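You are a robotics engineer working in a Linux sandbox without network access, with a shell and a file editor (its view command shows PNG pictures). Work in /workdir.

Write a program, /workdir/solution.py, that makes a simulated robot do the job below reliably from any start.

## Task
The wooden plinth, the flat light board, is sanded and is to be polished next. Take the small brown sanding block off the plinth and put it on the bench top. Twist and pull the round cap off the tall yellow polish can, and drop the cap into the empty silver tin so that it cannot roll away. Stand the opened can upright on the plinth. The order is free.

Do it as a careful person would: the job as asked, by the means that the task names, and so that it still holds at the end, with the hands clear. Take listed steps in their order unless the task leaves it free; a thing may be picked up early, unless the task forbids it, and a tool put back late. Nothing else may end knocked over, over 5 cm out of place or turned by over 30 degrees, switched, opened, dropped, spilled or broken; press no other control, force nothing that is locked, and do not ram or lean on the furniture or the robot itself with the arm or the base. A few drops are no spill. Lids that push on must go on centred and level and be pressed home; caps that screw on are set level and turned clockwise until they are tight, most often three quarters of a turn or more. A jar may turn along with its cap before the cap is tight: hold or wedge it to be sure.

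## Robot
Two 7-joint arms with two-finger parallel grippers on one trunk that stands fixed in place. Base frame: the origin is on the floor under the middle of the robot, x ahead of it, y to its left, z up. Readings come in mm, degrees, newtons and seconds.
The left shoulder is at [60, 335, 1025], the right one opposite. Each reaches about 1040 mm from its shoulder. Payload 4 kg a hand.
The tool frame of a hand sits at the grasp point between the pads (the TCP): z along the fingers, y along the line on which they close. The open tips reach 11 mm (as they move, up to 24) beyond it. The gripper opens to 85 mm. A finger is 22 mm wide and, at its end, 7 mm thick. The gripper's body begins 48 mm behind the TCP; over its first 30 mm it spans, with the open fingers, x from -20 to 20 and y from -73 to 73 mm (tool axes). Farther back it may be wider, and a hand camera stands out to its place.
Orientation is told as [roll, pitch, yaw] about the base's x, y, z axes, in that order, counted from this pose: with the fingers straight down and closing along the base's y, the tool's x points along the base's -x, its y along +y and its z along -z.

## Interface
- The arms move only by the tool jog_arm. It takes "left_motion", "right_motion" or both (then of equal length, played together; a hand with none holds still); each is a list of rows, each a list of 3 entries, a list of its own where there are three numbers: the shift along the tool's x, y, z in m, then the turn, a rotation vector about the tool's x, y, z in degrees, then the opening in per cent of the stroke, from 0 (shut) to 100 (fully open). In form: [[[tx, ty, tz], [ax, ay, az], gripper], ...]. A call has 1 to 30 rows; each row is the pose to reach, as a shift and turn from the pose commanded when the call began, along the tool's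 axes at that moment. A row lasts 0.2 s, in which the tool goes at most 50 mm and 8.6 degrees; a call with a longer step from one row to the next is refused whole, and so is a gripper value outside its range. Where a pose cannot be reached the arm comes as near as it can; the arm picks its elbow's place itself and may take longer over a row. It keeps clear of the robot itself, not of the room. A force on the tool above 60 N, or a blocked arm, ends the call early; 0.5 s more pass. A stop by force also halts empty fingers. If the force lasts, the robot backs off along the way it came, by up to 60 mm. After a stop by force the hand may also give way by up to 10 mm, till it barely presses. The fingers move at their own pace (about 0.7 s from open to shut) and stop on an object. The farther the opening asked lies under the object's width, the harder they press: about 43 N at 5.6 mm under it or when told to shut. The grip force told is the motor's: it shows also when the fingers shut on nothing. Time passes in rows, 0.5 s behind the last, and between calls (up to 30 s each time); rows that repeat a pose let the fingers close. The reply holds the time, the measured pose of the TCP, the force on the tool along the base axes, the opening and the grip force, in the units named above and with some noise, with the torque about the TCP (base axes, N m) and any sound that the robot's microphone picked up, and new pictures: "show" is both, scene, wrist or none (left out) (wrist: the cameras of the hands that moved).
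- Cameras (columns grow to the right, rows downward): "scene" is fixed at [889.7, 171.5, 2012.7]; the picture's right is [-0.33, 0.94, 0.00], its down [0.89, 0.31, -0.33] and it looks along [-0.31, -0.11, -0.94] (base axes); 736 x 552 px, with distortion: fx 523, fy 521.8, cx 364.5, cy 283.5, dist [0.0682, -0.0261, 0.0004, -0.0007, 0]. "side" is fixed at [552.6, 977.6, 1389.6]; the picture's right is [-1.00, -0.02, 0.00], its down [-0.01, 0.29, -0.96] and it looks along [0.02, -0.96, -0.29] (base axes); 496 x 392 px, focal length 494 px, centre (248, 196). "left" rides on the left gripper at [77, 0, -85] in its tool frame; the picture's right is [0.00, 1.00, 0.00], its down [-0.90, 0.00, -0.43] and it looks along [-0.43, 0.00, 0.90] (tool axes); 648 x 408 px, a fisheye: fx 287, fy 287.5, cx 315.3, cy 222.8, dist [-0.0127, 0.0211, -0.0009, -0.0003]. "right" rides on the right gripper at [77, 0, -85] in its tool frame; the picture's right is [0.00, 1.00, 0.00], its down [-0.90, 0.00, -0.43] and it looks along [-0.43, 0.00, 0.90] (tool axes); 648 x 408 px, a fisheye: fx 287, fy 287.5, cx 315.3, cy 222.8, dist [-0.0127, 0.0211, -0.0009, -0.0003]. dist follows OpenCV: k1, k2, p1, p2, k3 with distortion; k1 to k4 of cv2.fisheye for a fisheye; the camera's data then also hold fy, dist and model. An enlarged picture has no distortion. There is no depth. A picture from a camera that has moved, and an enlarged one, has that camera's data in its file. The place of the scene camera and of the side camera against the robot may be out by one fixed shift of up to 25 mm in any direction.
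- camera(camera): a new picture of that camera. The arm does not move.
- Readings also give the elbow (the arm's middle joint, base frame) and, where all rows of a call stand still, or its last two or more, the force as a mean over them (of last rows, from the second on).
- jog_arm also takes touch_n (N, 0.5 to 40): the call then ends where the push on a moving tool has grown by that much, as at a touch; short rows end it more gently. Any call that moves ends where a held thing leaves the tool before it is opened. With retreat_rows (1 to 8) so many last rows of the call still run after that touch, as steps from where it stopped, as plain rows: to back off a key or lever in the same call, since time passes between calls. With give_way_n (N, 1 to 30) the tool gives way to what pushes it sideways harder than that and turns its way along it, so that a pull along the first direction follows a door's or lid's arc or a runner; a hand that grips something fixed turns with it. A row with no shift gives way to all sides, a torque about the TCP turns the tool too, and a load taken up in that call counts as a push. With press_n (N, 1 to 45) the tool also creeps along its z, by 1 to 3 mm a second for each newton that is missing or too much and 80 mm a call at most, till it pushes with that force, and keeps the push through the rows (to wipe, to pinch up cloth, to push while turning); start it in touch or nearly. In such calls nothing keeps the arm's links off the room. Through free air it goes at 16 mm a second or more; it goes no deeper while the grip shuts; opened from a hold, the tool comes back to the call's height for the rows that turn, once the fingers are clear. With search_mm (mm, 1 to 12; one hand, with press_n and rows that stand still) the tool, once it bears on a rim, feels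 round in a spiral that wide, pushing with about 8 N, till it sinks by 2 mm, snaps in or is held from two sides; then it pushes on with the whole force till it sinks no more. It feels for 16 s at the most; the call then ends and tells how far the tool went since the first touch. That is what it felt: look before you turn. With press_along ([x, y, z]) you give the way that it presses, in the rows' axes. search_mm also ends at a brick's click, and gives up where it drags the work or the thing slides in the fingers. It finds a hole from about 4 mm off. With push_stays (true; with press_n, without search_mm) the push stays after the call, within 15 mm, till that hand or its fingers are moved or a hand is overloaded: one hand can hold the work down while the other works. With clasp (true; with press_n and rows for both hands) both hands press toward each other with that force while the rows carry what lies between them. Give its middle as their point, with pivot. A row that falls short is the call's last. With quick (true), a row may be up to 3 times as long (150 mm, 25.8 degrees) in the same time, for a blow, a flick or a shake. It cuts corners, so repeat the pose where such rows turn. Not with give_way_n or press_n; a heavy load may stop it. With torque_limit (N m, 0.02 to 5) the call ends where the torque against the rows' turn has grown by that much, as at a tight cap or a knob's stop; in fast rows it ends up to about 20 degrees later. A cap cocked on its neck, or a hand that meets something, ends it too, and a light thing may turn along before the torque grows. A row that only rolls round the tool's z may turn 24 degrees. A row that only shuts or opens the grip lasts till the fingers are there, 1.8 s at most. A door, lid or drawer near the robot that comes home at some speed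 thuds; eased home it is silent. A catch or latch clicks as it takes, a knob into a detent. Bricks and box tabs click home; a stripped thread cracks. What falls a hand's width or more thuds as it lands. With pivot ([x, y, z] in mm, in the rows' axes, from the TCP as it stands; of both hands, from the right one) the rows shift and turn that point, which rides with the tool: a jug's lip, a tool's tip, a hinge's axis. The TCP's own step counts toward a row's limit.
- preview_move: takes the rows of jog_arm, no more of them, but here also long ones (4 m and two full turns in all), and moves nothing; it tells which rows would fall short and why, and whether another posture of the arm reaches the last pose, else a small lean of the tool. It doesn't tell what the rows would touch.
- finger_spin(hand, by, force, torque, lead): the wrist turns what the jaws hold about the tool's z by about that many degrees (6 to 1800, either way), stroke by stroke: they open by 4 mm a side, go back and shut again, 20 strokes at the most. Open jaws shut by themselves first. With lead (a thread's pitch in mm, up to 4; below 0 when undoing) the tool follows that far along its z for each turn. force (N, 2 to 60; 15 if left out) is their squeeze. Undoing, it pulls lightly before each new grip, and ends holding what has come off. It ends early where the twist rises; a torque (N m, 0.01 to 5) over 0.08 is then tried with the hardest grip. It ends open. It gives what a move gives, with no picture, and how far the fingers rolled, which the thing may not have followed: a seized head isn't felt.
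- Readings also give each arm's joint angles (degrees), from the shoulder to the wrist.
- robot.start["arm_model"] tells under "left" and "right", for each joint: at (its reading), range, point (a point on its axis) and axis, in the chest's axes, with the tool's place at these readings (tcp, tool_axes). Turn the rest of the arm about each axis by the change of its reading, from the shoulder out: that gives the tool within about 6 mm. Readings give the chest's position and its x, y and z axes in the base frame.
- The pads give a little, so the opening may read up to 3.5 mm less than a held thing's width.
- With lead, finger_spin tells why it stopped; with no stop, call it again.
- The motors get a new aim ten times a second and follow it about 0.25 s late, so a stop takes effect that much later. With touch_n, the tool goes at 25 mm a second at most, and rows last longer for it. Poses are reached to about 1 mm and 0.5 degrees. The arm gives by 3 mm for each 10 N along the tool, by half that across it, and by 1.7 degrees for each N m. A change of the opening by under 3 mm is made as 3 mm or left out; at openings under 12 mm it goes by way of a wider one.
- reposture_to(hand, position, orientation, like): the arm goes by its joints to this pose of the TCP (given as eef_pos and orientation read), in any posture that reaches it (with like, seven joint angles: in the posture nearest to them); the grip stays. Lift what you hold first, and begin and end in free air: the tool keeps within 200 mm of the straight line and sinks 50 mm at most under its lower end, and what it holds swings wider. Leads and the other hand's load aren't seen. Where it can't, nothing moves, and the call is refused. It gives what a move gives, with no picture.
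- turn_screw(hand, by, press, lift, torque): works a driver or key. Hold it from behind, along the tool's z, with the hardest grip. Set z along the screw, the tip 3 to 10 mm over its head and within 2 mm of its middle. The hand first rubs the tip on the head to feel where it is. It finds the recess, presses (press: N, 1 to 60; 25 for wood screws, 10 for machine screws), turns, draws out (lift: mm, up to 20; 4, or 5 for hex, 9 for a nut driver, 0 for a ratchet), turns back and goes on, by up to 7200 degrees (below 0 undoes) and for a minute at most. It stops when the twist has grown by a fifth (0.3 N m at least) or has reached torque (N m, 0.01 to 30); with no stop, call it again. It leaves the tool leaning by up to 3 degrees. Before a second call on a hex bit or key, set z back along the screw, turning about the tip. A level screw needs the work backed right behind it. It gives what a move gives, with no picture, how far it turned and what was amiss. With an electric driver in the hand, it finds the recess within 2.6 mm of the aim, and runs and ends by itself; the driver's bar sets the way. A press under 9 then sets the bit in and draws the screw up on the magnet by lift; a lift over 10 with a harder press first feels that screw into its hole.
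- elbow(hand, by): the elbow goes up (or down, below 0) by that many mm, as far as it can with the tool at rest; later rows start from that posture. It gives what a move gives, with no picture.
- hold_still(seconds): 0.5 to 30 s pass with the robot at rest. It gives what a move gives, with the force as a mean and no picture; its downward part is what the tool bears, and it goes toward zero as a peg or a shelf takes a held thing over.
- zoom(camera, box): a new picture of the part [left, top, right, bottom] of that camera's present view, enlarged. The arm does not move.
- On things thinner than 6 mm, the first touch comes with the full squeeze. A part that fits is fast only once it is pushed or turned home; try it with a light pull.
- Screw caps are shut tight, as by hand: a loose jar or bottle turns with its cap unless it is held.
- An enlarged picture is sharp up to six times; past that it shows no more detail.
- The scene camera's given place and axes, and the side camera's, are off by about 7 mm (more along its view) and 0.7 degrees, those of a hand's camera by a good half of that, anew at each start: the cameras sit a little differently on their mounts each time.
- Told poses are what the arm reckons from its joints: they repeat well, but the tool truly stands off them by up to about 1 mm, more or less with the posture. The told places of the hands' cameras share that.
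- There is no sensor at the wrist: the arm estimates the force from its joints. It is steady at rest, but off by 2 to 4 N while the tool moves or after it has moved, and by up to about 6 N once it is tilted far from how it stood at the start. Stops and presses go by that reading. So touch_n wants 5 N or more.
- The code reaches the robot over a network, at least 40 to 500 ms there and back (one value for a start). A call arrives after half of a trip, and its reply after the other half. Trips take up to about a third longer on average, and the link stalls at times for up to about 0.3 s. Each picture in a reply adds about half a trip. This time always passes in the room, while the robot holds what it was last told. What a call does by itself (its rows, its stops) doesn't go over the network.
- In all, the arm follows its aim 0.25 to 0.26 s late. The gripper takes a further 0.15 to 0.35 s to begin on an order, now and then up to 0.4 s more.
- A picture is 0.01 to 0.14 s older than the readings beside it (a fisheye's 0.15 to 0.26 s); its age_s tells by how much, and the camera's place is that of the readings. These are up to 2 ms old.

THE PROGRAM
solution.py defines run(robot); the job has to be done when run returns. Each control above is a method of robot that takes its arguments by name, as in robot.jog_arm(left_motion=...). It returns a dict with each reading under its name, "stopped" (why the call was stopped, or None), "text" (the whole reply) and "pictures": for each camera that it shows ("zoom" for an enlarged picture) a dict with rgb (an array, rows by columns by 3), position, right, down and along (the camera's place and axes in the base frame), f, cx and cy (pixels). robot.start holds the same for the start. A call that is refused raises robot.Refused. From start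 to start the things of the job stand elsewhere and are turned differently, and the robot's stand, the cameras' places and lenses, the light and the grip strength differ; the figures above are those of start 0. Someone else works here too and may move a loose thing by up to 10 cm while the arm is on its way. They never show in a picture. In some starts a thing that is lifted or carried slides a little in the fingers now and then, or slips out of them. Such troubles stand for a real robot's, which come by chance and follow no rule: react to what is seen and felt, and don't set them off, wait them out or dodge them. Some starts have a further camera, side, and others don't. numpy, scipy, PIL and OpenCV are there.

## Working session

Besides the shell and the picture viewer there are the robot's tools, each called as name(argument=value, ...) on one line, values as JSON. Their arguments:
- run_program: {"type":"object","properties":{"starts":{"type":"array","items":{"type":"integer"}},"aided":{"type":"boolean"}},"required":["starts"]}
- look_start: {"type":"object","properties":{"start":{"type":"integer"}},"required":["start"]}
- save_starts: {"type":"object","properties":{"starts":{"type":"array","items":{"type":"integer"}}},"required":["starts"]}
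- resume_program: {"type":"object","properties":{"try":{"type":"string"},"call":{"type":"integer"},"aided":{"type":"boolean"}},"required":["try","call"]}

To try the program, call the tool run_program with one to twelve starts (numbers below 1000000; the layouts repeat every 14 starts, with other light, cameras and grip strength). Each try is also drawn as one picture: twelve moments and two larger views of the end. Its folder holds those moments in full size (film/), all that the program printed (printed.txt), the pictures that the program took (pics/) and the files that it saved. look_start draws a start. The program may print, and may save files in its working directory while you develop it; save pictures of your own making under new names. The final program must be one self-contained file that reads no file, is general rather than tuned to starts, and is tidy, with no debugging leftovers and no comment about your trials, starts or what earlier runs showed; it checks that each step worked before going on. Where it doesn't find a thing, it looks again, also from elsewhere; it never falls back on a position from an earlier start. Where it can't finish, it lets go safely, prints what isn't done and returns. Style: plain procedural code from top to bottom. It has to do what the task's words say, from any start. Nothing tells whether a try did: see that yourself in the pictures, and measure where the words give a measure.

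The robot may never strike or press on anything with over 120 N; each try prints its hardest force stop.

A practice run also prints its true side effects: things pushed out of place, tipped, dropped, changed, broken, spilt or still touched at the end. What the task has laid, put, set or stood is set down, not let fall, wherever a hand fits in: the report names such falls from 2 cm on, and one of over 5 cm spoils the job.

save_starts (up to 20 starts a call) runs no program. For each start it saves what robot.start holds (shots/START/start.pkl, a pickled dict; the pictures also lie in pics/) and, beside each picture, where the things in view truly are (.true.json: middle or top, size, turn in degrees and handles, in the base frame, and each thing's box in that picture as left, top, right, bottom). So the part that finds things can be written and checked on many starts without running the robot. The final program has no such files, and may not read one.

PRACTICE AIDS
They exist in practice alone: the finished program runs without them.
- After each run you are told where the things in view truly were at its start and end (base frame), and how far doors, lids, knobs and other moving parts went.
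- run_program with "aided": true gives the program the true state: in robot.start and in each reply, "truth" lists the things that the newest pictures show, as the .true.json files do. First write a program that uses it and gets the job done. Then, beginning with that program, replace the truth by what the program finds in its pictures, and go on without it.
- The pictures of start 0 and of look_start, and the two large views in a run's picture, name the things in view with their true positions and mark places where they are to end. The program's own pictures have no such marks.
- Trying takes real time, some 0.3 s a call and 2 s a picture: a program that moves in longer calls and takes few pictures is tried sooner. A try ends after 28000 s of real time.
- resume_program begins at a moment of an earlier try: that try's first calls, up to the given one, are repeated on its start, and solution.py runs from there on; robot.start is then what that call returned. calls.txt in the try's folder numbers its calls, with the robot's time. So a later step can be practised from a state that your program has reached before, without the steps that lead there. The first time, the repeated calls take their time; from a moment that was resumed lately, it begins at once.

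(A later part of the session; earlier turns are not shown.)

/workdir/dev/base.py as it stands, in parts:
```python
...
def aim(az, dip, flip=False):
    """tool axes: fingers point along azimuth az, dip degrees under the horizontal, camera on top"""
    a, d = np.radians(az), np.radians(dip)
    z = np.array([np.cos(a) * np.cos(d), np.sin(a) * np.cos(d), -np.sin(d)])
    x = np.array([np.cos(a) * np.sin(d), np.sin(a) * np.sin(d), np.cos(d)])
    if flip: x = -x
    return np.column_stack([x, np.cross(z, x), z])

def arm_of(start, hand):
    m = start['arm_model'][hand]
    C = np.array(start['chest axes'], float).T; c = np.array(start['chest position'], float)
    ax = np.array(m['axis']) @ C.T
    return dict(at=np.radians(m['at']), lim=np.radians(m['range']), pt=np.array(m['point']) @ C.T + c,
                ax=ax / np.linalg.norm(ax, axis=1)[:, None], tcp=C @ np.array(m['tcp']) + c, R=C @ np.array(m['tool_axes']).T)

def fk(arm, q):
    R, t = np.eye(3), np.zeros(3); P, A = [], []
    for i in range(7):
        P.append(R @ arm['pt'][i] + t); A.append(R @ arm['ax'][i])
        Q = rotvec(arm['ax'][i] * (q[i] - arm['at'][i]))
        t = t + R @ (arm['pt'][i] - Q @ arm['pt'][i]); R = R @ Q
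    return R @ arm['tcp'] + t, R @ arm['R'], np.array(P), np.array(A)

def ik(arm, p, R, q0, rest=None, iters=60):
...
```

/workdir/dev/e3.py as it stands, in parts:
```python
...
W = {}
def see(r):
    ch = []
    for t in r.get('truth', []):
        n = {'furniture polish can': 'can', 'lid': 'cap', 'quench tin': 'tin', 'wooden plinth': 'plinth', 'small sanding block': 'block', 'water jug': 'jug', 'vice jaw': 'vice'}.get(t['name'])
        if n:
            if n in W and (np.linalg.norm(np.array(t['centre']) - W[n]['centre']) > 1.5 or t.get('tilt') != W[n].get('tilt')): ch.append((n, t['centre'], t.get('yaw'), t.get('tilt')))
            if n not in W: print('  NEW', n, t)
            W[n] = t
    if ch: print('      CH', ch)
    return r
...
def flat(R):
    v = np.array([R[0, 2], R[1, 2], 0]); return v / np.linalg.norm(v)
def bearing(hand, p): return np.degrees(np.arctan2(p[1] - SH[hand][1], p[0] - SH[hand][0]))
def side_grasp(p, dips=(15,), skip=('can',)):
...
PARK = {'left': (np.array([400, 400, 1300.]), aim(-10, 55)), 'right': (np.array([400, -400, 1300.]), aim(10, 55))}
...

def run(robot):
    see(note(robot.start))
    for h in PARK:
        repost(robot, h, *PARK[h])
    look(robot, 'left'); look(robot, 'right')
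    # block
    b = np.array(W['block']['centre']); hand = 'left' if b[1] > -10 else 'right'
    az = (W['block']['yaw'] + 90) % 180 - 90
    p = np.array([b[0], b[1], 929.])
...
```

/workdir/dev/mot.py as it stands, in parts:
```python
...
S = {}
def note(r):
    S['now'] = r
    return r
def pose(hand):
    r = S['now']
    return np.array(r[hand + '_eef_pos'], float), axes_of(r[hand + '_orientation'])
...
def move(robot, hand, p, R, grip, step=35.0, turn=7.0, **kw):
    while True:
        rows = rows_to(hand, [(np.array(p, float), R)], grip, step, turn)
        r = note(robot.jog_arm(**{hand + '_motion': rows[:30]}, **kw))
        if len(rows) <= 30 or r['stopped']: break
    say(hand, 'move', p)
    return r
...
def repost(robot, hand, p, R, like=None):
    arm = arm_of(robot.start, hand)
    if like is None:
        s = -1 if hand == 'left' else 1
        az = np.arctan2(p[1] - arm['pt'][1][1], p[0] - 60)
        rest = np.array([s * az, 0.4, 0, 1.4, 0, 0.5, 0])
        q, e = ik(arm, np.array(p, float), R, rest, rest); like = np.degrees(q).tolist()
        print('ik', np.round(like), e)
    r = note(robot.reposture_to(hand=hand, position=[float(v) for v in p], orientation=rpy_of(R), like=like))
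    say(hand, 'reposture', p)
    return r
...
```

```bash
cd /workdir/runs; grep -v NEW 004_start2/printed.txt | cut -c1-330 | sed -e "s/\['stops so far: .'\]//" | sed -n 18,62p; echo; grep -v NEW 004_start0/printed.txt | cut -c1-300 | sed -n 5,25p
```

```text
 46.5 move left [755.1, 163.5, 1199.4] err 1.2 F [1.1, -0.5, -2.2] w 84.9 q [11, 32, -17, 50, 26, 63, -27]  
 50.1 move left [398.5, 399.7, 1299.4] err 1.6 F [-0.8, -0.3, -2.6] w 84.9 q [-27, -14, 4, 82, -21, 84, 37]  
can plan 42.46841432338181
 55.7 move left [721.5, -147.8, 1186.3] err 3.7 F [-1.2, 0.7, -0.3] w 84.9 q [40, 32, 7, 79, 29, -6, -32]  
 59.1 move left [754.0, -171.1, 949.5] err 0.5 F [-1.9, 1.3, -0.4] w 84.9 q [48, 57, 23, 83, 10, -34, -27]  
 62.4 move left [834.5, -229.5, 949.9] err 0.7 F [-0.8, 0.7, -1.2] w 84.9 q [42, 67, 17, 54, 16, -17, -30]  
 65.2 move left [835.9, -229.8, 950.2] err 0.9 F [-0.4, 0.4, -0.3] w 56.4 q [42, 67, 17, 54, 16, -17, -30]  
cap dip 50
 69.8 move right [752.7, -219.1, 1211.2] err 0.8 F [-1.8, -0.2, -1.0] w 85.2 q [16, 29, 1, 51, 15, 63, -25]  
 72.5 move right [789.8, -225.3, 1125.3] err 1.2 F [-1.8, -0.4, -1.4] w 85.2 q [14, 34, 2, 59, 16, 51, -26]  
 75.3 move right [835.4, -229.8, 1071.8] err 0.5 F [-2.0, -0.2, -1.0] w 85.2 q [13, 42, 2, 54, 15, 47, -26]  
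 77.1 move right [834.5, -230.0, 1073.4] err 1.5 F [-1.6, -0.4, 0.5] w 56.7 q [13, 41, 2, 54, 15, 47, -26]  
 80.4 move right [834.6, -230.1, 1073.3] err 1.4 F [-2.3, -1.2, 2.5] w 56.7 q [-4, 42, -18, 55, 7, 45, 9]  
 82.2 pull right [834.8, -230.8, 1073.6] err None F [-1.9, -0.3, -5.6] w 56.7 q [-5, 42, -20, 54, 6, 46, 12]  
 82.2      left [835.6, -230.6, 950.6] err None F [-0.8, 1.7, 2.4] w 56.1 q [42, 67, 17, 54, 15, -17, -30]  
 83.9 pull right [835.8, -230.4, 1077.5] err None F [-1.4, -2.1, -13.3] w 56.7 q [-6, 43, -22, 52, 5, 48, 15]  
 83.9      left [836.5, -230.8, 954.8] err None F [-0.8, 3.2, 9.9] w 56.1 q [42, 67, 17, 54, 15, -18, -30]  
 85.5 pull right [837.0, -230.5, 1076.5] err None F [-1.2, -2.8, -14.6] w 56.7 q [-7, 44, -23, 51, 5, 49, 17]  
 85.5      left [836.9, -231.1, 953.3] err None F [-1.5, 4.0, 10.3] w 56.1 q [42, 68, 18, 54, 15, -18, -30]  
 87.1 pull right [837.7, -230.9, 1073.9] err None F [-0.2, -3.1, -14.2] w 56.7 q [-8, 45, -24, 49, 4, 51, 20]  
 87.1      left [836.6, -230.8, 950.9] err None F [-2.1, 1.8, 12.2] w 56.1 q [43, 68, 18, 54, 14, -18, -30]  
 88.8 pull right [838.1, -230.5, 1073.8] err None F [-0.7, -3.2, -14.2] w 56.7 q [-8, 46, -25, 47, 4, 53, 22]  
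 88.8      left [836.5, -230.9, 951.0] err None F [-0.7, 2.9, 11.8] w 56.1 q [43, 68, 18, 54, 14, -18, -30]  
 90.9 pull right [839.0, -230.2, 1075.9] err None F [-2.0, -2.3, -4.3] w 56.7 q [-9, 47, -26, 45, 3, 55, 25] stopped in row 4 (right hand): the arm was blocked; the commanded pose is now the measured one ['stops so far: 1', 'stopped in row 4 (right hand): the arm was blocked; the commanded pose is now the measured one']
 90.9      left [837.2, -230.3, 952.8] err None F [0.0, 2.3, 1.2] w 56.1 q [42, 68, 18, 54, 14, -18, -30] stopped in row 4 (right hand): the arm was blocked; the commanded pose is now the measured one ['stops so far: 1', 'stopped in row 4 (right hand): the arm was blocked; the commanded pose is now the measured one']
 92.6 pull right [839.0, -231.4, 1077.5] err None F [-0.6, -0.5, -7.6] w 56.7 q [-10, 48, -27, 43, 3, 57, 27]  
 92.6      left [836.7, -231.8, 954.5] err None F [-0.2, -1.3, 2.8] w 56.1 q [43, 68, 18, 54, 14, -18, -30]  
 94.2 pull right [838.9, -231.3, 1082.2] err None F [-1.7, -0.5, -10.9] w 56.7 q [-10, 49, -28, 41, 2, 59, 29]  
 94.2      left [837.0, -232.0, 958.8] err None F [1.0, 1.5, 6.6] w 56.1 q [42, 67, 18, 54, 14, -18, -30]  
 95.8 pull right [839.1, -231.3, 1086.4] err None F [-1.2, -1.4, -13.7] w 56.7 q [-10, 50, -29, 39, 2, 61, 32]  
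 95.8      left [837.6, -232.1, 963.3] err None F [1.4, 3.3, 7.9] w 56.1 q [42, 67, 18, 54, 14, -18, -30]  
 97.5 pull right [840.3, -231.6, 1086.5] err None F [-2.0, -2.4, -13.1] w 56.7 q [-10, 52, -30, 35, 2, 65, 34]  
 97.5      left [837.5, -232.0, 963.3] err None F [-1.7, 1.8, 9.0] w 56.1 q [42, 67, 18, 54, 14, -18, -30]  
 98.8 move left [835.1, -230.4, 951.4] err 1.5 F [1.0, 1.2, 8.7] w 56.1 q [42, 67, 16, 54, 16, -17, -30]  
101.3 move right [842.7, -233.2, 1079.2] err 53.5 F [-0.7, -1.7, -5.0] w 56.7 q [-6, 58, -28, 20, 2, 78, 33] stopped in row 6 (right hand): the arm was blocked; the commanded pose is now the measured one ['stops so far: 2', 'stopped in row 6 (right hand): the arm was blocked; the commanded pose is now the measured one']
      CH [('can', [836.0, -231.0, 981.0], -64.0, 4), ('cap', [842.0, -233.0, 1073.0], -29.0, 4)]
106.1 move right [732.8, -329.5, 1096.4] err 220.9 F [-1.0, 0.1, -1.4] w 56.1 q [-21, 30, -25, 72, -1, 47, 19] stopped in row 7 (left hand): the held thing left the tool; the commanded pose is now the measured one ['heard: pop', 'stops so far: 2', 'stopped in row 7 (left hand): the held thing left the tool; the commanded pose is
      CH [('can', [838.0, -231.0, 978.0], -64.0, 2), ('cap', [732.0, -329.0, 1092.0], -44.0, 34)]
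109.5 move right [636.0, -490.7, 1062.6] err 0.7 F [-2.1, 0.2, -1.4] w 56.1 q [-22, 16, -7, 99, 4, 25, -3]  
      CH [('cap', [636.0, -491.0, 1058.0], -76.0, 38)]
112.7 move right [636.3, -491.3, 1011.1] err 1.0 F [-1.8, 0.4, -1.2] w 56.1 q [-20, 19, -6, 104, 6, 16, -4]  
      CH [('cap', [636.0, -491.0, 1007.0], -76.0, 38)]
115.3 move right [635.6, -490.9, 1012.1] err 0.4 F [-1.8, -0.3, -1.1] w 70.5 q [-21, 19, -7, 104, 5, 17, -4]  
116.8 move right [636.2, -492.1, 1091.7] err 1.2 F [-2.0, -0.9, -2.0] w 69.9 q [-22, 14, -8, 95, 4, 31, -2]  
      CH [('cap', [625.0, -488.0, 913.0], -100.0, 90)]

block left 60
 20.5 move left [745.1, 110.0, 1188.9] err 0.1 F [1.3, 0.2, 0.3] w 85.1 q [22, 42, -1, 25, 12, 84, -21]  
 23.0 move left [770.0, 110.8, 1015.7] err 0.8 F [2.3, -0.5, -0.4] w 85.1 q [21, 43, 0, 56, 14, 54, -27]  
 25.5 move left [820.0, 110.2, 929.4] err 0.4 F [-0.2, -0.9, -0.8] w 85.1 q [20, 54, 0, 50, 13, 48, -26]  
      CH [('block', [756.0, 102.0, 920.0], -180.0, 0)]
 27.8 move left [819.7, 109.4, 929.7] err 1.0 F [2.5, 0.8, 3.9] w 61.6 q [20, 54, 0, 50, 13, 48, -26]  
      CH [('block', [756.0, 105.0, 920.0], -177.0, 0)]
 29.5 move left [820.3, 110.1, 953.2] err 0.9 F [1.8, -0.7, -0.9] w 61.6 q [20, 53, 0, 48, 13, 52, -25]  
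      CH [('block', [757.0, 107.0, 943.0], -177.0, 0)]
 32.4 move left [819.9, 278.9, 954.5] err 1.2 F [0.8, 0.6, -0.6] w 61.6 q [1, 47, -7, 60, 11, 44, -11]  
      CH [('block', [756.0, 276.0, 944.0], -177.0, 0)]
 36.6 move left [820.6, 280.4, 905.0] err 10.1 F [1.3, 0.7, 1.3] w 61.6 q [2, 50, -6, 64, 12, 37, -12] stopped in row 15 (left hand): the force on the tool changed by as much as was asked; the commanded pose now lies on the row's line, as far along as the tool got ["stopped in row 15 (left hand): th
      CH [('block', [758.0, 277.0, 895.0], -177.0, 0)]
 38.2 move left [819.8, 279.8, 904.9] err 1.0 F [1.9, -1.0, 0.6] w 85.1 q [2, 50, -6, 64, 12, 37, -12]  
 39.6 move left [770.7, 280.8, 991.5] err 0.5 F [1.0, -0.8, 0.2] w 85.1 q [1, 38, -7, 70, 11, 42, -12]  
      CH [('block', [756.0, 276.0, 895.0], -177.0, 0)]
 41.8 move left [771.7, 281.1, 1198.9] err 1.5 F [1.2, 1.1, -2.3] w 85.1 q [3, 40, -7, 28, 8, 82, -6]  
 44.9 move left [398.8, 399.8, 1301.1] err 1.6 F [2.0, -0.4, 0.1] w 85.1 q [-25, -14, 5, 81, -21, 84, 37]  
can plan 42.46841432338181
 50.6 move left [470.6, -72.3, 1186.8] err 3.7 F [2.7, 2.4, 2.5] w 85.1 q [67, 2, 24, 122, 7, -19, -6]  
 53.1 move left [497.6, -101.3, 950.4] err 0.6 F [3.0, 2.5, 3.0] w 85.1 q [57, 42, 18, 132, 4, -68, -13]  
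```

```bash
cd /workdir && cat > dev/t_fk.py <<'EOF'
import pickle, sys, re
exec(open('dev/base.py').read())
np.set_printoptions(precision=1, suppress=True)
s=pickle.load(open('shots/0/start.pkl','rb'))
for run in ['004_start0','004_start1','004_start2']:
  print(run)
  for l in open(f'runs/{run}/printed.txt'):
    m=re.match(r'\s*([\d.]+) (pull|    ) (\w+) (\[.*?\]).*F (\[.*?\]).*q (\[.*?\])',l)
    if m:
        h=m[3]; t,Q,P,A=fk(arm_of(s,h),np.radians(eval(m[6])))
        z=Q[:,2]
        print(m[1],h,m[4],m[5],'az %.1f dip %.1f roll %.1f'%(np.degrees(np.arctan2(z[1],z[0])),-np.degrees(np.arcsin(z[2])),np.degrees(np.arcsin(Q[2,1]))),m[6])
EOF
python3 dev/t_fk.py
```

```text
004_start0
71.0 right [567.3, -172.1, 1073.9] [-2.4, -1.3, -10.5] az 27.3 dip 64.4 roll 1.1 [-5, 15, -24, 90, 2, 51, 12]
71.0 left [568.4, -173.0, 952.0] [4.1, 2.0, 11.3] az -46.0 dip 14.5 roll 0.3 [56, 46, 16, 113, 5, -54, -14]
72.4 right [568.4, -172.0, 1076.7] [-2.0, -3.1, -18.0] az 30.7 dip 64.9 roll 0.2 [-6, 16, -25, 89, 1, 52, 14]
72.4 left [569.3, -173.3, 954.6] [1.6, 3.4, 16.9] az -46.0 dip 14.5 roll 0.3 [56, 46, 16, 113, 5, -54, -14]
74.7 right [567.8, -172.3, 1088.5] [-2.4, 1.2, 0.3] az 35.4 dip 65.3 roll -0.5 [-7, 16, -26, 88, -1, 54, 18]
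74.7 left [568.5, -173.4, 948.6] [0.6, 4.3, 14.8] az -45.4 dip 13.5 roll 0.2 [55, 47, 16, 113, 5, -56, -14]
004_start1
90.0 right [845.9, 106.1, 1072.6] [1.0, 1.9, -9.0] az 40.5 dip 30.7 roll -0.3 [8, 59, -48, 48, 42, 26, -3]
90.0 left [845.1, 105.9, 951.1] [1.5, -1.4, 3.0] az -10.7 dip 14.0 roll 0.0 [0, 57, -32, 90, 161, 45, -142]
91.7 right [846.7, 106.5, 1071.5] [0.5, 1.1, -8.7] az 43.6 dip 29.1 roll -0.3 [8, 60, -52, 46, 41, 27, 2]
91.7 left [845.7, 106.3, 950.5] [1.4, -0.5, 6.5] az -10.7 dip 14.9 roll 0.2 [0, 58, -32, 90, 161, 45, -142]
93.3 right [847.0, 106.4, 1071.6] [1.0, 3.3, -6.8] az 46.0 dip 30.3 roll -0.3 [7, 62, -55, 45, 40, 29, 7]
93.3 left [845.7, 106.5, 950.5] [0.3, -1.1, 10.5] az -10.6 dip 13.7 roll -0.5 [0, 58, -32, 90, 162, 46, -142]
95.0 right [848.0, 106.5, 1071.7] [1.2, 2.8, -7.6] az 46.7 dip 30.2 roll 0.3 [6, 63, -58, 42, 39, 32, 12]
95.0 left [846.0, 106.5, 950.5] [-1.4, -0.7, 13.6] az -10.6 dip 13.7 roll 0.5 [0, 58, -32, 90, 162, 46, -143]
97.1 right [848.9, 107.4, 1073.6] [1.3, 0.5, 1.5] az 49.7 dip 30.6 roll -0.9 [6, 65, -61, 39, 37, 35, 17]
97.1 left [847.1, 107.9, 952.0] [0.3, 0.1, 0.2] az -10.6 dip 13.7 roll -0.5 [0, 58, -32, 90, 162, 46, -142]
98.8 right [849.1, 106.4, 1075.0] [2.0, 0.1, -7.2] az 51.5 dip 30.5 roll -0.7 [6, 66, -63, 37, 36, 37, 21]
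98.8 left [847.3, 106.4, 953.4] [2.9, 0.2, 3.0] az -10.1 dip 14.1 roll 0.0 [0, 58, -32, 90, 161, 46, -142]
100.5 right [849.7, 107.1, 1075.9] [-0.8, -0.4, -7.5] az 52.9 dip 30.7 roll -0.6 [6, 67, -65, 34, 35, 40, 25]
100.5 left [847.2, 106.6, 954.4] [-0.2, 0.5, 2.6] az -10.1 dip 14.1 roll 0.0 [0, 58, -32, 90, 161, 46, -142]
102.1 right [850.4, 107.0, 1075.2] [2.0, 0.8, -7.0] az 55.2 dip 31.1 roll -0.8 [7, 68, -67, 30, 34, 44, 29]
102.1 left [847.2, 106.5, 953.8] [2.0, 0.9, 3.4] az -10.1 dip 14.1 roll 0.0 [0, 58, -32, 90, 161, 46, -142]
103.8 right [851.2, 106.7, 1075.8] [0.2, 1.2, -7.2] az 58.2 dip 32.0 roll -1.0 [8, 70, -69, 26, 33, 48, 34]
103.8 left [847.2, 106.5, 954.0] [0.8, 0.0, 2.4] az -10.1 dip 14.1 roll 0.0 [0, 58, -32, 90, 161, 46, -142]
105.4 right [851.8, 107.3, 1074.7] [1.8, 0.0, -6.0] az 59.4 dip 31.9 roll -0.8 [10, 71, -70, 20, 32, 52, 38]
105.4 left [847.1, 106.7, 953.2] [2.1, 0.9, 2.9] az -10.1 dip 14.1 roll 0.0 [0, 58, -32, 90, 161, 46, -142]
004_start2
82.2 right [834.8, -230.8, 1073.6] [-1.9, -0.3, -5.6] az 19.2 dip 49.6 roll 0.5 [-5, 42, -20, 54, 6, 46, 12]
82.2 left [835.6, -230.6, 950.6] [-0.8, 1.7, 2.4] az -35.8 dip 14.3 roll 0.6 [42, 67, 17, 54, 15, -17, -30]
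83.9 right [835.8, -230.4, 1077.5] [-1.4, -2.1, -13.3] az 22.5 dip 49.8 roll -0.2 [-6, 43, -22, 52, 5, 48, 15]
83.9 left [836.5, -230.8, 954.8] [-0.8, 3.2, 9.9] az -36.3 dip 13.4 roll 0.7 [42, 67, 17, 54, 15, -18, -30]
85.5 right [837.0, -230.5, 1076.5] [-1.2, -2.8, -14.6] az 23.4 dip 50.3 roll 0.0 [-7, 44, -23, 51, 5, 49, 17]
85.5 left [836.9, -231.1, 953.3] [-1.5, 4.0, 10.3] az -35.6 dip 14.3 roll -0.3 [42, 68, 18, 54, 15, -18, -30]
87.1 right [837.7, -230.9, 1073.9] [-0.2, -3.1, -14.2] az 25.5 dip 50.6 roll -0.2 [-8, 45, -24, 49, 4, 51, 20]
87.1 left [836.6, -230.8, 950.9] [-2.1, 1.8, 12.2] az -36.4 dip 14.1 roll 0.5 [43, 68, 18, 54, 14, -18, -30]
88.8 right [838.1, -230.5, 1073.8] [-0.7, -3.2, -14.2] az 27.5 dip 51.1 roll -0.1 [-8, 46, -25, 47, 4, 53, 22]
88.8 left [836.5, -230.9, 951.0] [-0.7, 2.9, 11.8] az -36.4 dip 14.1 roll 0.5 [43, 68, 18, 54, 14, -18, -30]
90.9 right [839.0, -230.2, 1075.9] [-2.0, -2.3, -4.3] az 29.7 dip 51.1 roll -0.3 [-9, 47, -26, 45, 3, 55, 25]
90.9 left [837.2, -230.3, 952.8] [0.0, 2.3, 1.2] az -35.4 dip 14.1 roll 0.5 [42, 68, 18, 54, 14, -18, -30]
92.6 right [839.0, -231.4, 1077.5] [-0.6, -0.5, -7.6] az 30.8 dip 51.4 roll -0.3 [-10, 48, -27, 43, 3, 57, 27]
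92.6 left [836.7, -231.8, 954.5] [-0.2, -1.3, 2.8] az -36.4 dip 14.1 roll 0.5 [43, 68, 18, 54, 14, -18, -30]
94.2 right [838.9, -231.3, 1082.2] [-1.7, -0.5, -10.9] az 34.2 dip 51.3 roll -1.2 [-10, 49, -28, 41, 2, 59, 29]
94.2 left [837.0, -232.0, 958.8] [1.0, 1.5, 6.6] az -35.4 dip 13.1 roll 0.7 [42, 67, 18, 54, 14, -18, -30]
95.8 right [839.1, -231.3, 1086.4] [-1.2, -1.4, -13.7] az 36.3 dip 51.5 roll -0.6 [-10, 50, -29, 39, 2, 61, 32]
95.8 left [837.6, -232.1, 963.3] [1.4, 3.3, 7.9] az -35.4 dip 13.1 roll 0.7 [42, 67, 18, 54, 14, -18, -30]
97.5 right [840.3, -231.6, 1086.5] [-2.0, -2.4, -13.1] az 39.4 dip 52.3 roll -1.4 [-10, 52, -30, 35, 2, 65, 34]
97.5 left [837.5, -232.0, 963.3] [-1.7, 1.8, 9.0] az -35.4 dip 13.1 roll 0.7 [42, 67, 18, 54, 14, -18, -30]
```

```bash
cd /workdir && cat > dev/t_tq.py <<'EOF'
import pickle, sys, re
exec(open('dev/base.py').read())
np.set_printoptions(precision=1, suppress=True, linewidth=200)
s=pickle.load(open('shots/0/start.pkl','rb'))
def torques(arm,q):
    t,Q,P,A=fk(arm,q)
    z=Q[:,2]
    com=[(0,P[0]*.2+P[1]*.8,1.377),(1,P[1]+(P[2]-P[1])*.47,1.164),(2,P[2]+(P[3]-P[2])*.56,1.164),(3,P[3]+(P[4]-P[3])*.36,.93),(4,P[4]+(P[5]-P[4])*.6,.678),(5,P[5]+45*z,.678),(6,P[5]+136*z,.5),(6,P[5]+215*z,1.0)]
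    g=np.array([sum(np.cross(c-P[j],[0,0,m*9.81])@A[j] for k,c,m in com if k>=j) for j in range(7)])/1000
    f=np.array([np.cross(t-P[j],[0,0,1])@A[j] for j in range(7)])/1000
    return g,f,P
if __name__=='__main__':
  arm=arm_of(s,'right')
  for q,F in (([8,60,-52,46,41,27,2],8),([10,71,-70,20,32,52,38],6.5),([-8,45,-24,49,4,51,20],14.2),([-10,52,-30,35,2,65,34],13.1),([-6,16,-25,89,1,52,14],18)):
    g,f,P=torques(arm,np.radians(q)); print(q,g,g+F*f)
  LIM=np.array([36,36,36,36,9,9,9.])
  for xy in ((568,-172),(620,-335),(620,-100),(650,0),(700,-150),(756,-323),(835,-230),(742,56)):
    p=np.array([*xy,1085.]); az=np.degrees(np.arctan2(p[1]+335,p[0]-60))
    for dip in (45,60,75):
      out=[]
      for j1 in (0,20,40,60,80):
        rest=np.radians([az-j1,30,-j1,80,0,40,0])
        q=rest.copy()
        a=dict(arm); a['lim']=arm['lim'].copy(); a['lim'][0]=[rest[0]-.031,rest[0]+.031]
        q,e=ik(a,p,aim(az,dip),rest,None,200)
        if e>.01: out.append('   -  '); continue
        g,f,P=torques(arm,q); Fm=(LIM-g*np.sign(f))/(np.abs(f)+1e-6)
        out.append('%3.0f j%d z%d'%(Fm.min(),Fm.argmin()+1,P[3][2]))
      print(xy,'d %.0f'%np.hypot(p[0]-60,p[1]+335),dip,out)
EOF
python3 dev/t_tq.py
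```

```text
[8, 60, -52, 46, 41, 27, 2] [  0.  -27.3  -6.1  -8.7  -0.1  -2.7   0. ] [  0.  -34.   -8.5 -12.1  -0.1  -4.8   0. ]
[10, 71, -70, 20, 32, 52, 38] [  0.  -29.5  -4.8  -5.   -1.3  -2.    0. ] [  0.  -35.   -6.7  -6.6  -2.1  -3.4   0. ]
[-8, 45, -24, 49, 4, 51, 20] [  0.  -24.7  -3.1 -10.6  -0.5  -1.8   0. ] [  0.  -35.5  -5.2 -17.5  -1.3  -4.4   0. ]
[-10, 52, -30, 35, 2, 65, 34] [  0.  -26.   -3.5  -9.9  -1.   -1.5   0. ] [  0.  -35.8  -6.1 -15.6  -2.3  -3.5   0. ]
[-6, 16, -25, 89, 1, 52, 14] [  0.  -14.6  -1.4 -10.2  -0.2  -1.3   0. ] [  0.  -23.4  -2.5 -17.9  -0.7  -3.6   0. ]
(568, -172) d 534 45 [' 31 j6 z1444', ' 31 j6 z1444', ' 32 j6 z1442', ' 41 j6 z1434', '   -  ']
(568, -172) d 534 60 [' 41 j2 z1438', ' 45 j2 z1437', ' 51 j6 z1430', '   -  ', '   -  ']
(568, -172) d 534 75 [' 36 j2 z1421', ' 39 j2 z1416', ' 49 j2 z1366', '   -  ', '   -  ']
(620, -335) d 560 45 [' 31 j6 z1441', ' 32 j6 z1440', ' 36 j6 z1436', '   -  ', '   -  ']
(620, -335) d 560 60 [' 37 j2 z1433', ' 40 j2 z1430', ' 52 j2 z1415', '   -  ', '   -  ']
(620, -335) d 560 75 [' 32 j2 z1411', ' 35 j2 z1402', '   -  ', '   -  ', '   -  ']
(620, -100) d 607 45 [' 31 j6 z1433', ' 33 j6 z1431', ' 43 j6 z1417', '   -  ', '   -  ']
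(620, -100) d 607 60 [' 31 j2 z1420', ' 33 j2 z1414', ' 43 j2 z1369', '   -  ', '   -  ']
(620, -100) d 607 75 [' 26 j2 z1389', ' 28 j2 z1371', '   -  ', '   -  ', '   -  ']
(650, 0) d 678 45 [' 26 j2 z1413', ' 28 j2 z1405', ' 36 j2 z1348', '   -  ', '   -  ']
(650, 0) d 678 60 [' 22 j2 z1390', ' 24 j2 z1374', '   -  ', '   -  ', '   -  ']
(650, 0) d 678 75 [' 18 j2 z1334', '   -  ', '   -  ', '   -  ', '   -  ']
(700, -150) d 666 45 [' 27 j2 z1417', ' 29 j2 z1410', ' 38 j2 z1366', '   -  ', '   -  ']
(700, -150) d 666 60 [' 24 j2 z1395', ' 26 j2 z1382', '   -  ', '   -  ', '   -  ']
(700, -150) d 666 75 [' 19 j2 z1345', '   -  ', '   -  ', '   -  ', '   -  ']
(756, -323) d 696 45 [' 24 j2 z1405', ' 26 j2 z1395', '   -  ', '   -  ', '   -  ']
(756, -323) d 696 60 [' 20 j2 z1378', ' 22 j2 z1357', '   -  ', '   -  ', '   -  ']
(756, -323) d 696 75 [' 16 j2 z1308', '   -  ', '   -  ', '   -  ', '   -  ']
(835, -230) d 782 45 [' 16 j2 z1360', ' 17 j2 z1334', '   -  ', '   -  ', '   -  ']
(835, -230) d 782 60 [' 13 j2 z1302', '   -  ', '   -  ', '   -  ', '   -  ']
(835, -230) d 782 75 ['   -  ', '   -  ', '   -  ', '   -  ', '   -  ']
(742, 56) d 786 45 [' 16 j2 z1359', ' 17 j2 z1331', '   -  ', '   -  ', '   -  ']
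(742, 56) d 786 60 [' 13 j2 z1299', '   -  ', '   -  ', '   -  ', '   -  ']
(742, 56) d 786 75 ['   -  ', '   -  ', '   -  ', '   -  ', '   -  ']
```

```bash
cd /workdir && python3 - <<'EOF'
src=open('dev/e3.py').read()
head=src[:src.index('def run(robot):')]
open('dev/aid.py','w').write(head)
EOF
cat > dev/e4.py <<'EOF'
import sys
_say = say
def say(hand, what, p=None):
    if what != 'move' or S['now']['stopped']: _say(hand, what, p)
def run(robot):
    see(note(robot.start))
    for h in PARK:
        repost(robot, h, *PARK[h])
    c = np.array(W['can']['centre']); p = np.array([c[0], c[1], 945.])
    sc, RL, clear = side_grasp(p)
    move(robot, 'left', p - 200 * flat(RL) + [0, 0, 240], RL, 100); see(robot.camera(camera='scene'))
    d = 200
    while d >= 0:
        c = np.array(W['can']['centre']); p = np.array([c[0], c[1], 945.])
        see(move(robot, 'left', p - d * flat(RL), RL, 100, show='scene'))
        if np.linalg.norm(c - W['can']['centre']) > 3: print('MOVED at', d, c, W['can']['centre'], S['now']['clock']); d = max(d, 100)
        else: d -= 25
    move(robot, 'left', p, RL, 0)
    pr = np.array([c[0], c[1], 1072.]); az = bearing('right', pr); dip = 55
    R = aim(az - 15, dip)
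    move(robot, 'right', pr - 130 * R[:, 2] + [0, 0, 40], R, 100)
    move(robot, 'right', pr - 70 * R[:, 2], R, 100)
    move(robot, 'right', pr, R, 100, step=15); move(robot, 'right', pr, R, 0)
    move(robot, 'right', pr, aim(az + 15, dip), 0, turn=4)
    f0 = np.array(S['now']['right_force']); out = []
    for i in range(30):
        L, Q = pose('left'); P, U = pose('right')
        lrows = [[(Q.T @ [0, 0, -0.0005 * k]).tolist(), [0, 0, 0], 0] for k in (1, 2)]
        rrows = [[(U.T @ [0, 0, 0.0007 * k]).tolist(), [0, 0, 0], 0] for k in (1, 2)]
        r = note(robot.jog_arm(left_motion=lrows, right_motion=rrows))
        out.append((r['right_force'][2], r['left_force'][2], r['right_eef_pos'][2], r['left_eef_pos'][2]))
        if 'pop' in r['text'] or r['stopped']: break
    print('grip', r['right_gripper_force'], r['left_gripper_force'], r['stopped'], 'pop' in r['text'], out[0], out[-5:])
EOF
cat dev/base.py dev/mot.py dev/aid.py dev/e4.py | sed -e "s/if n not in W: print('  NEW', n, t)/pass/" -e "s/print('ik', np.round(like), e)/pass/" -e "s/say(hand, 'reposture', p)/pass/" > solution.py
```

```text
(no output)
```

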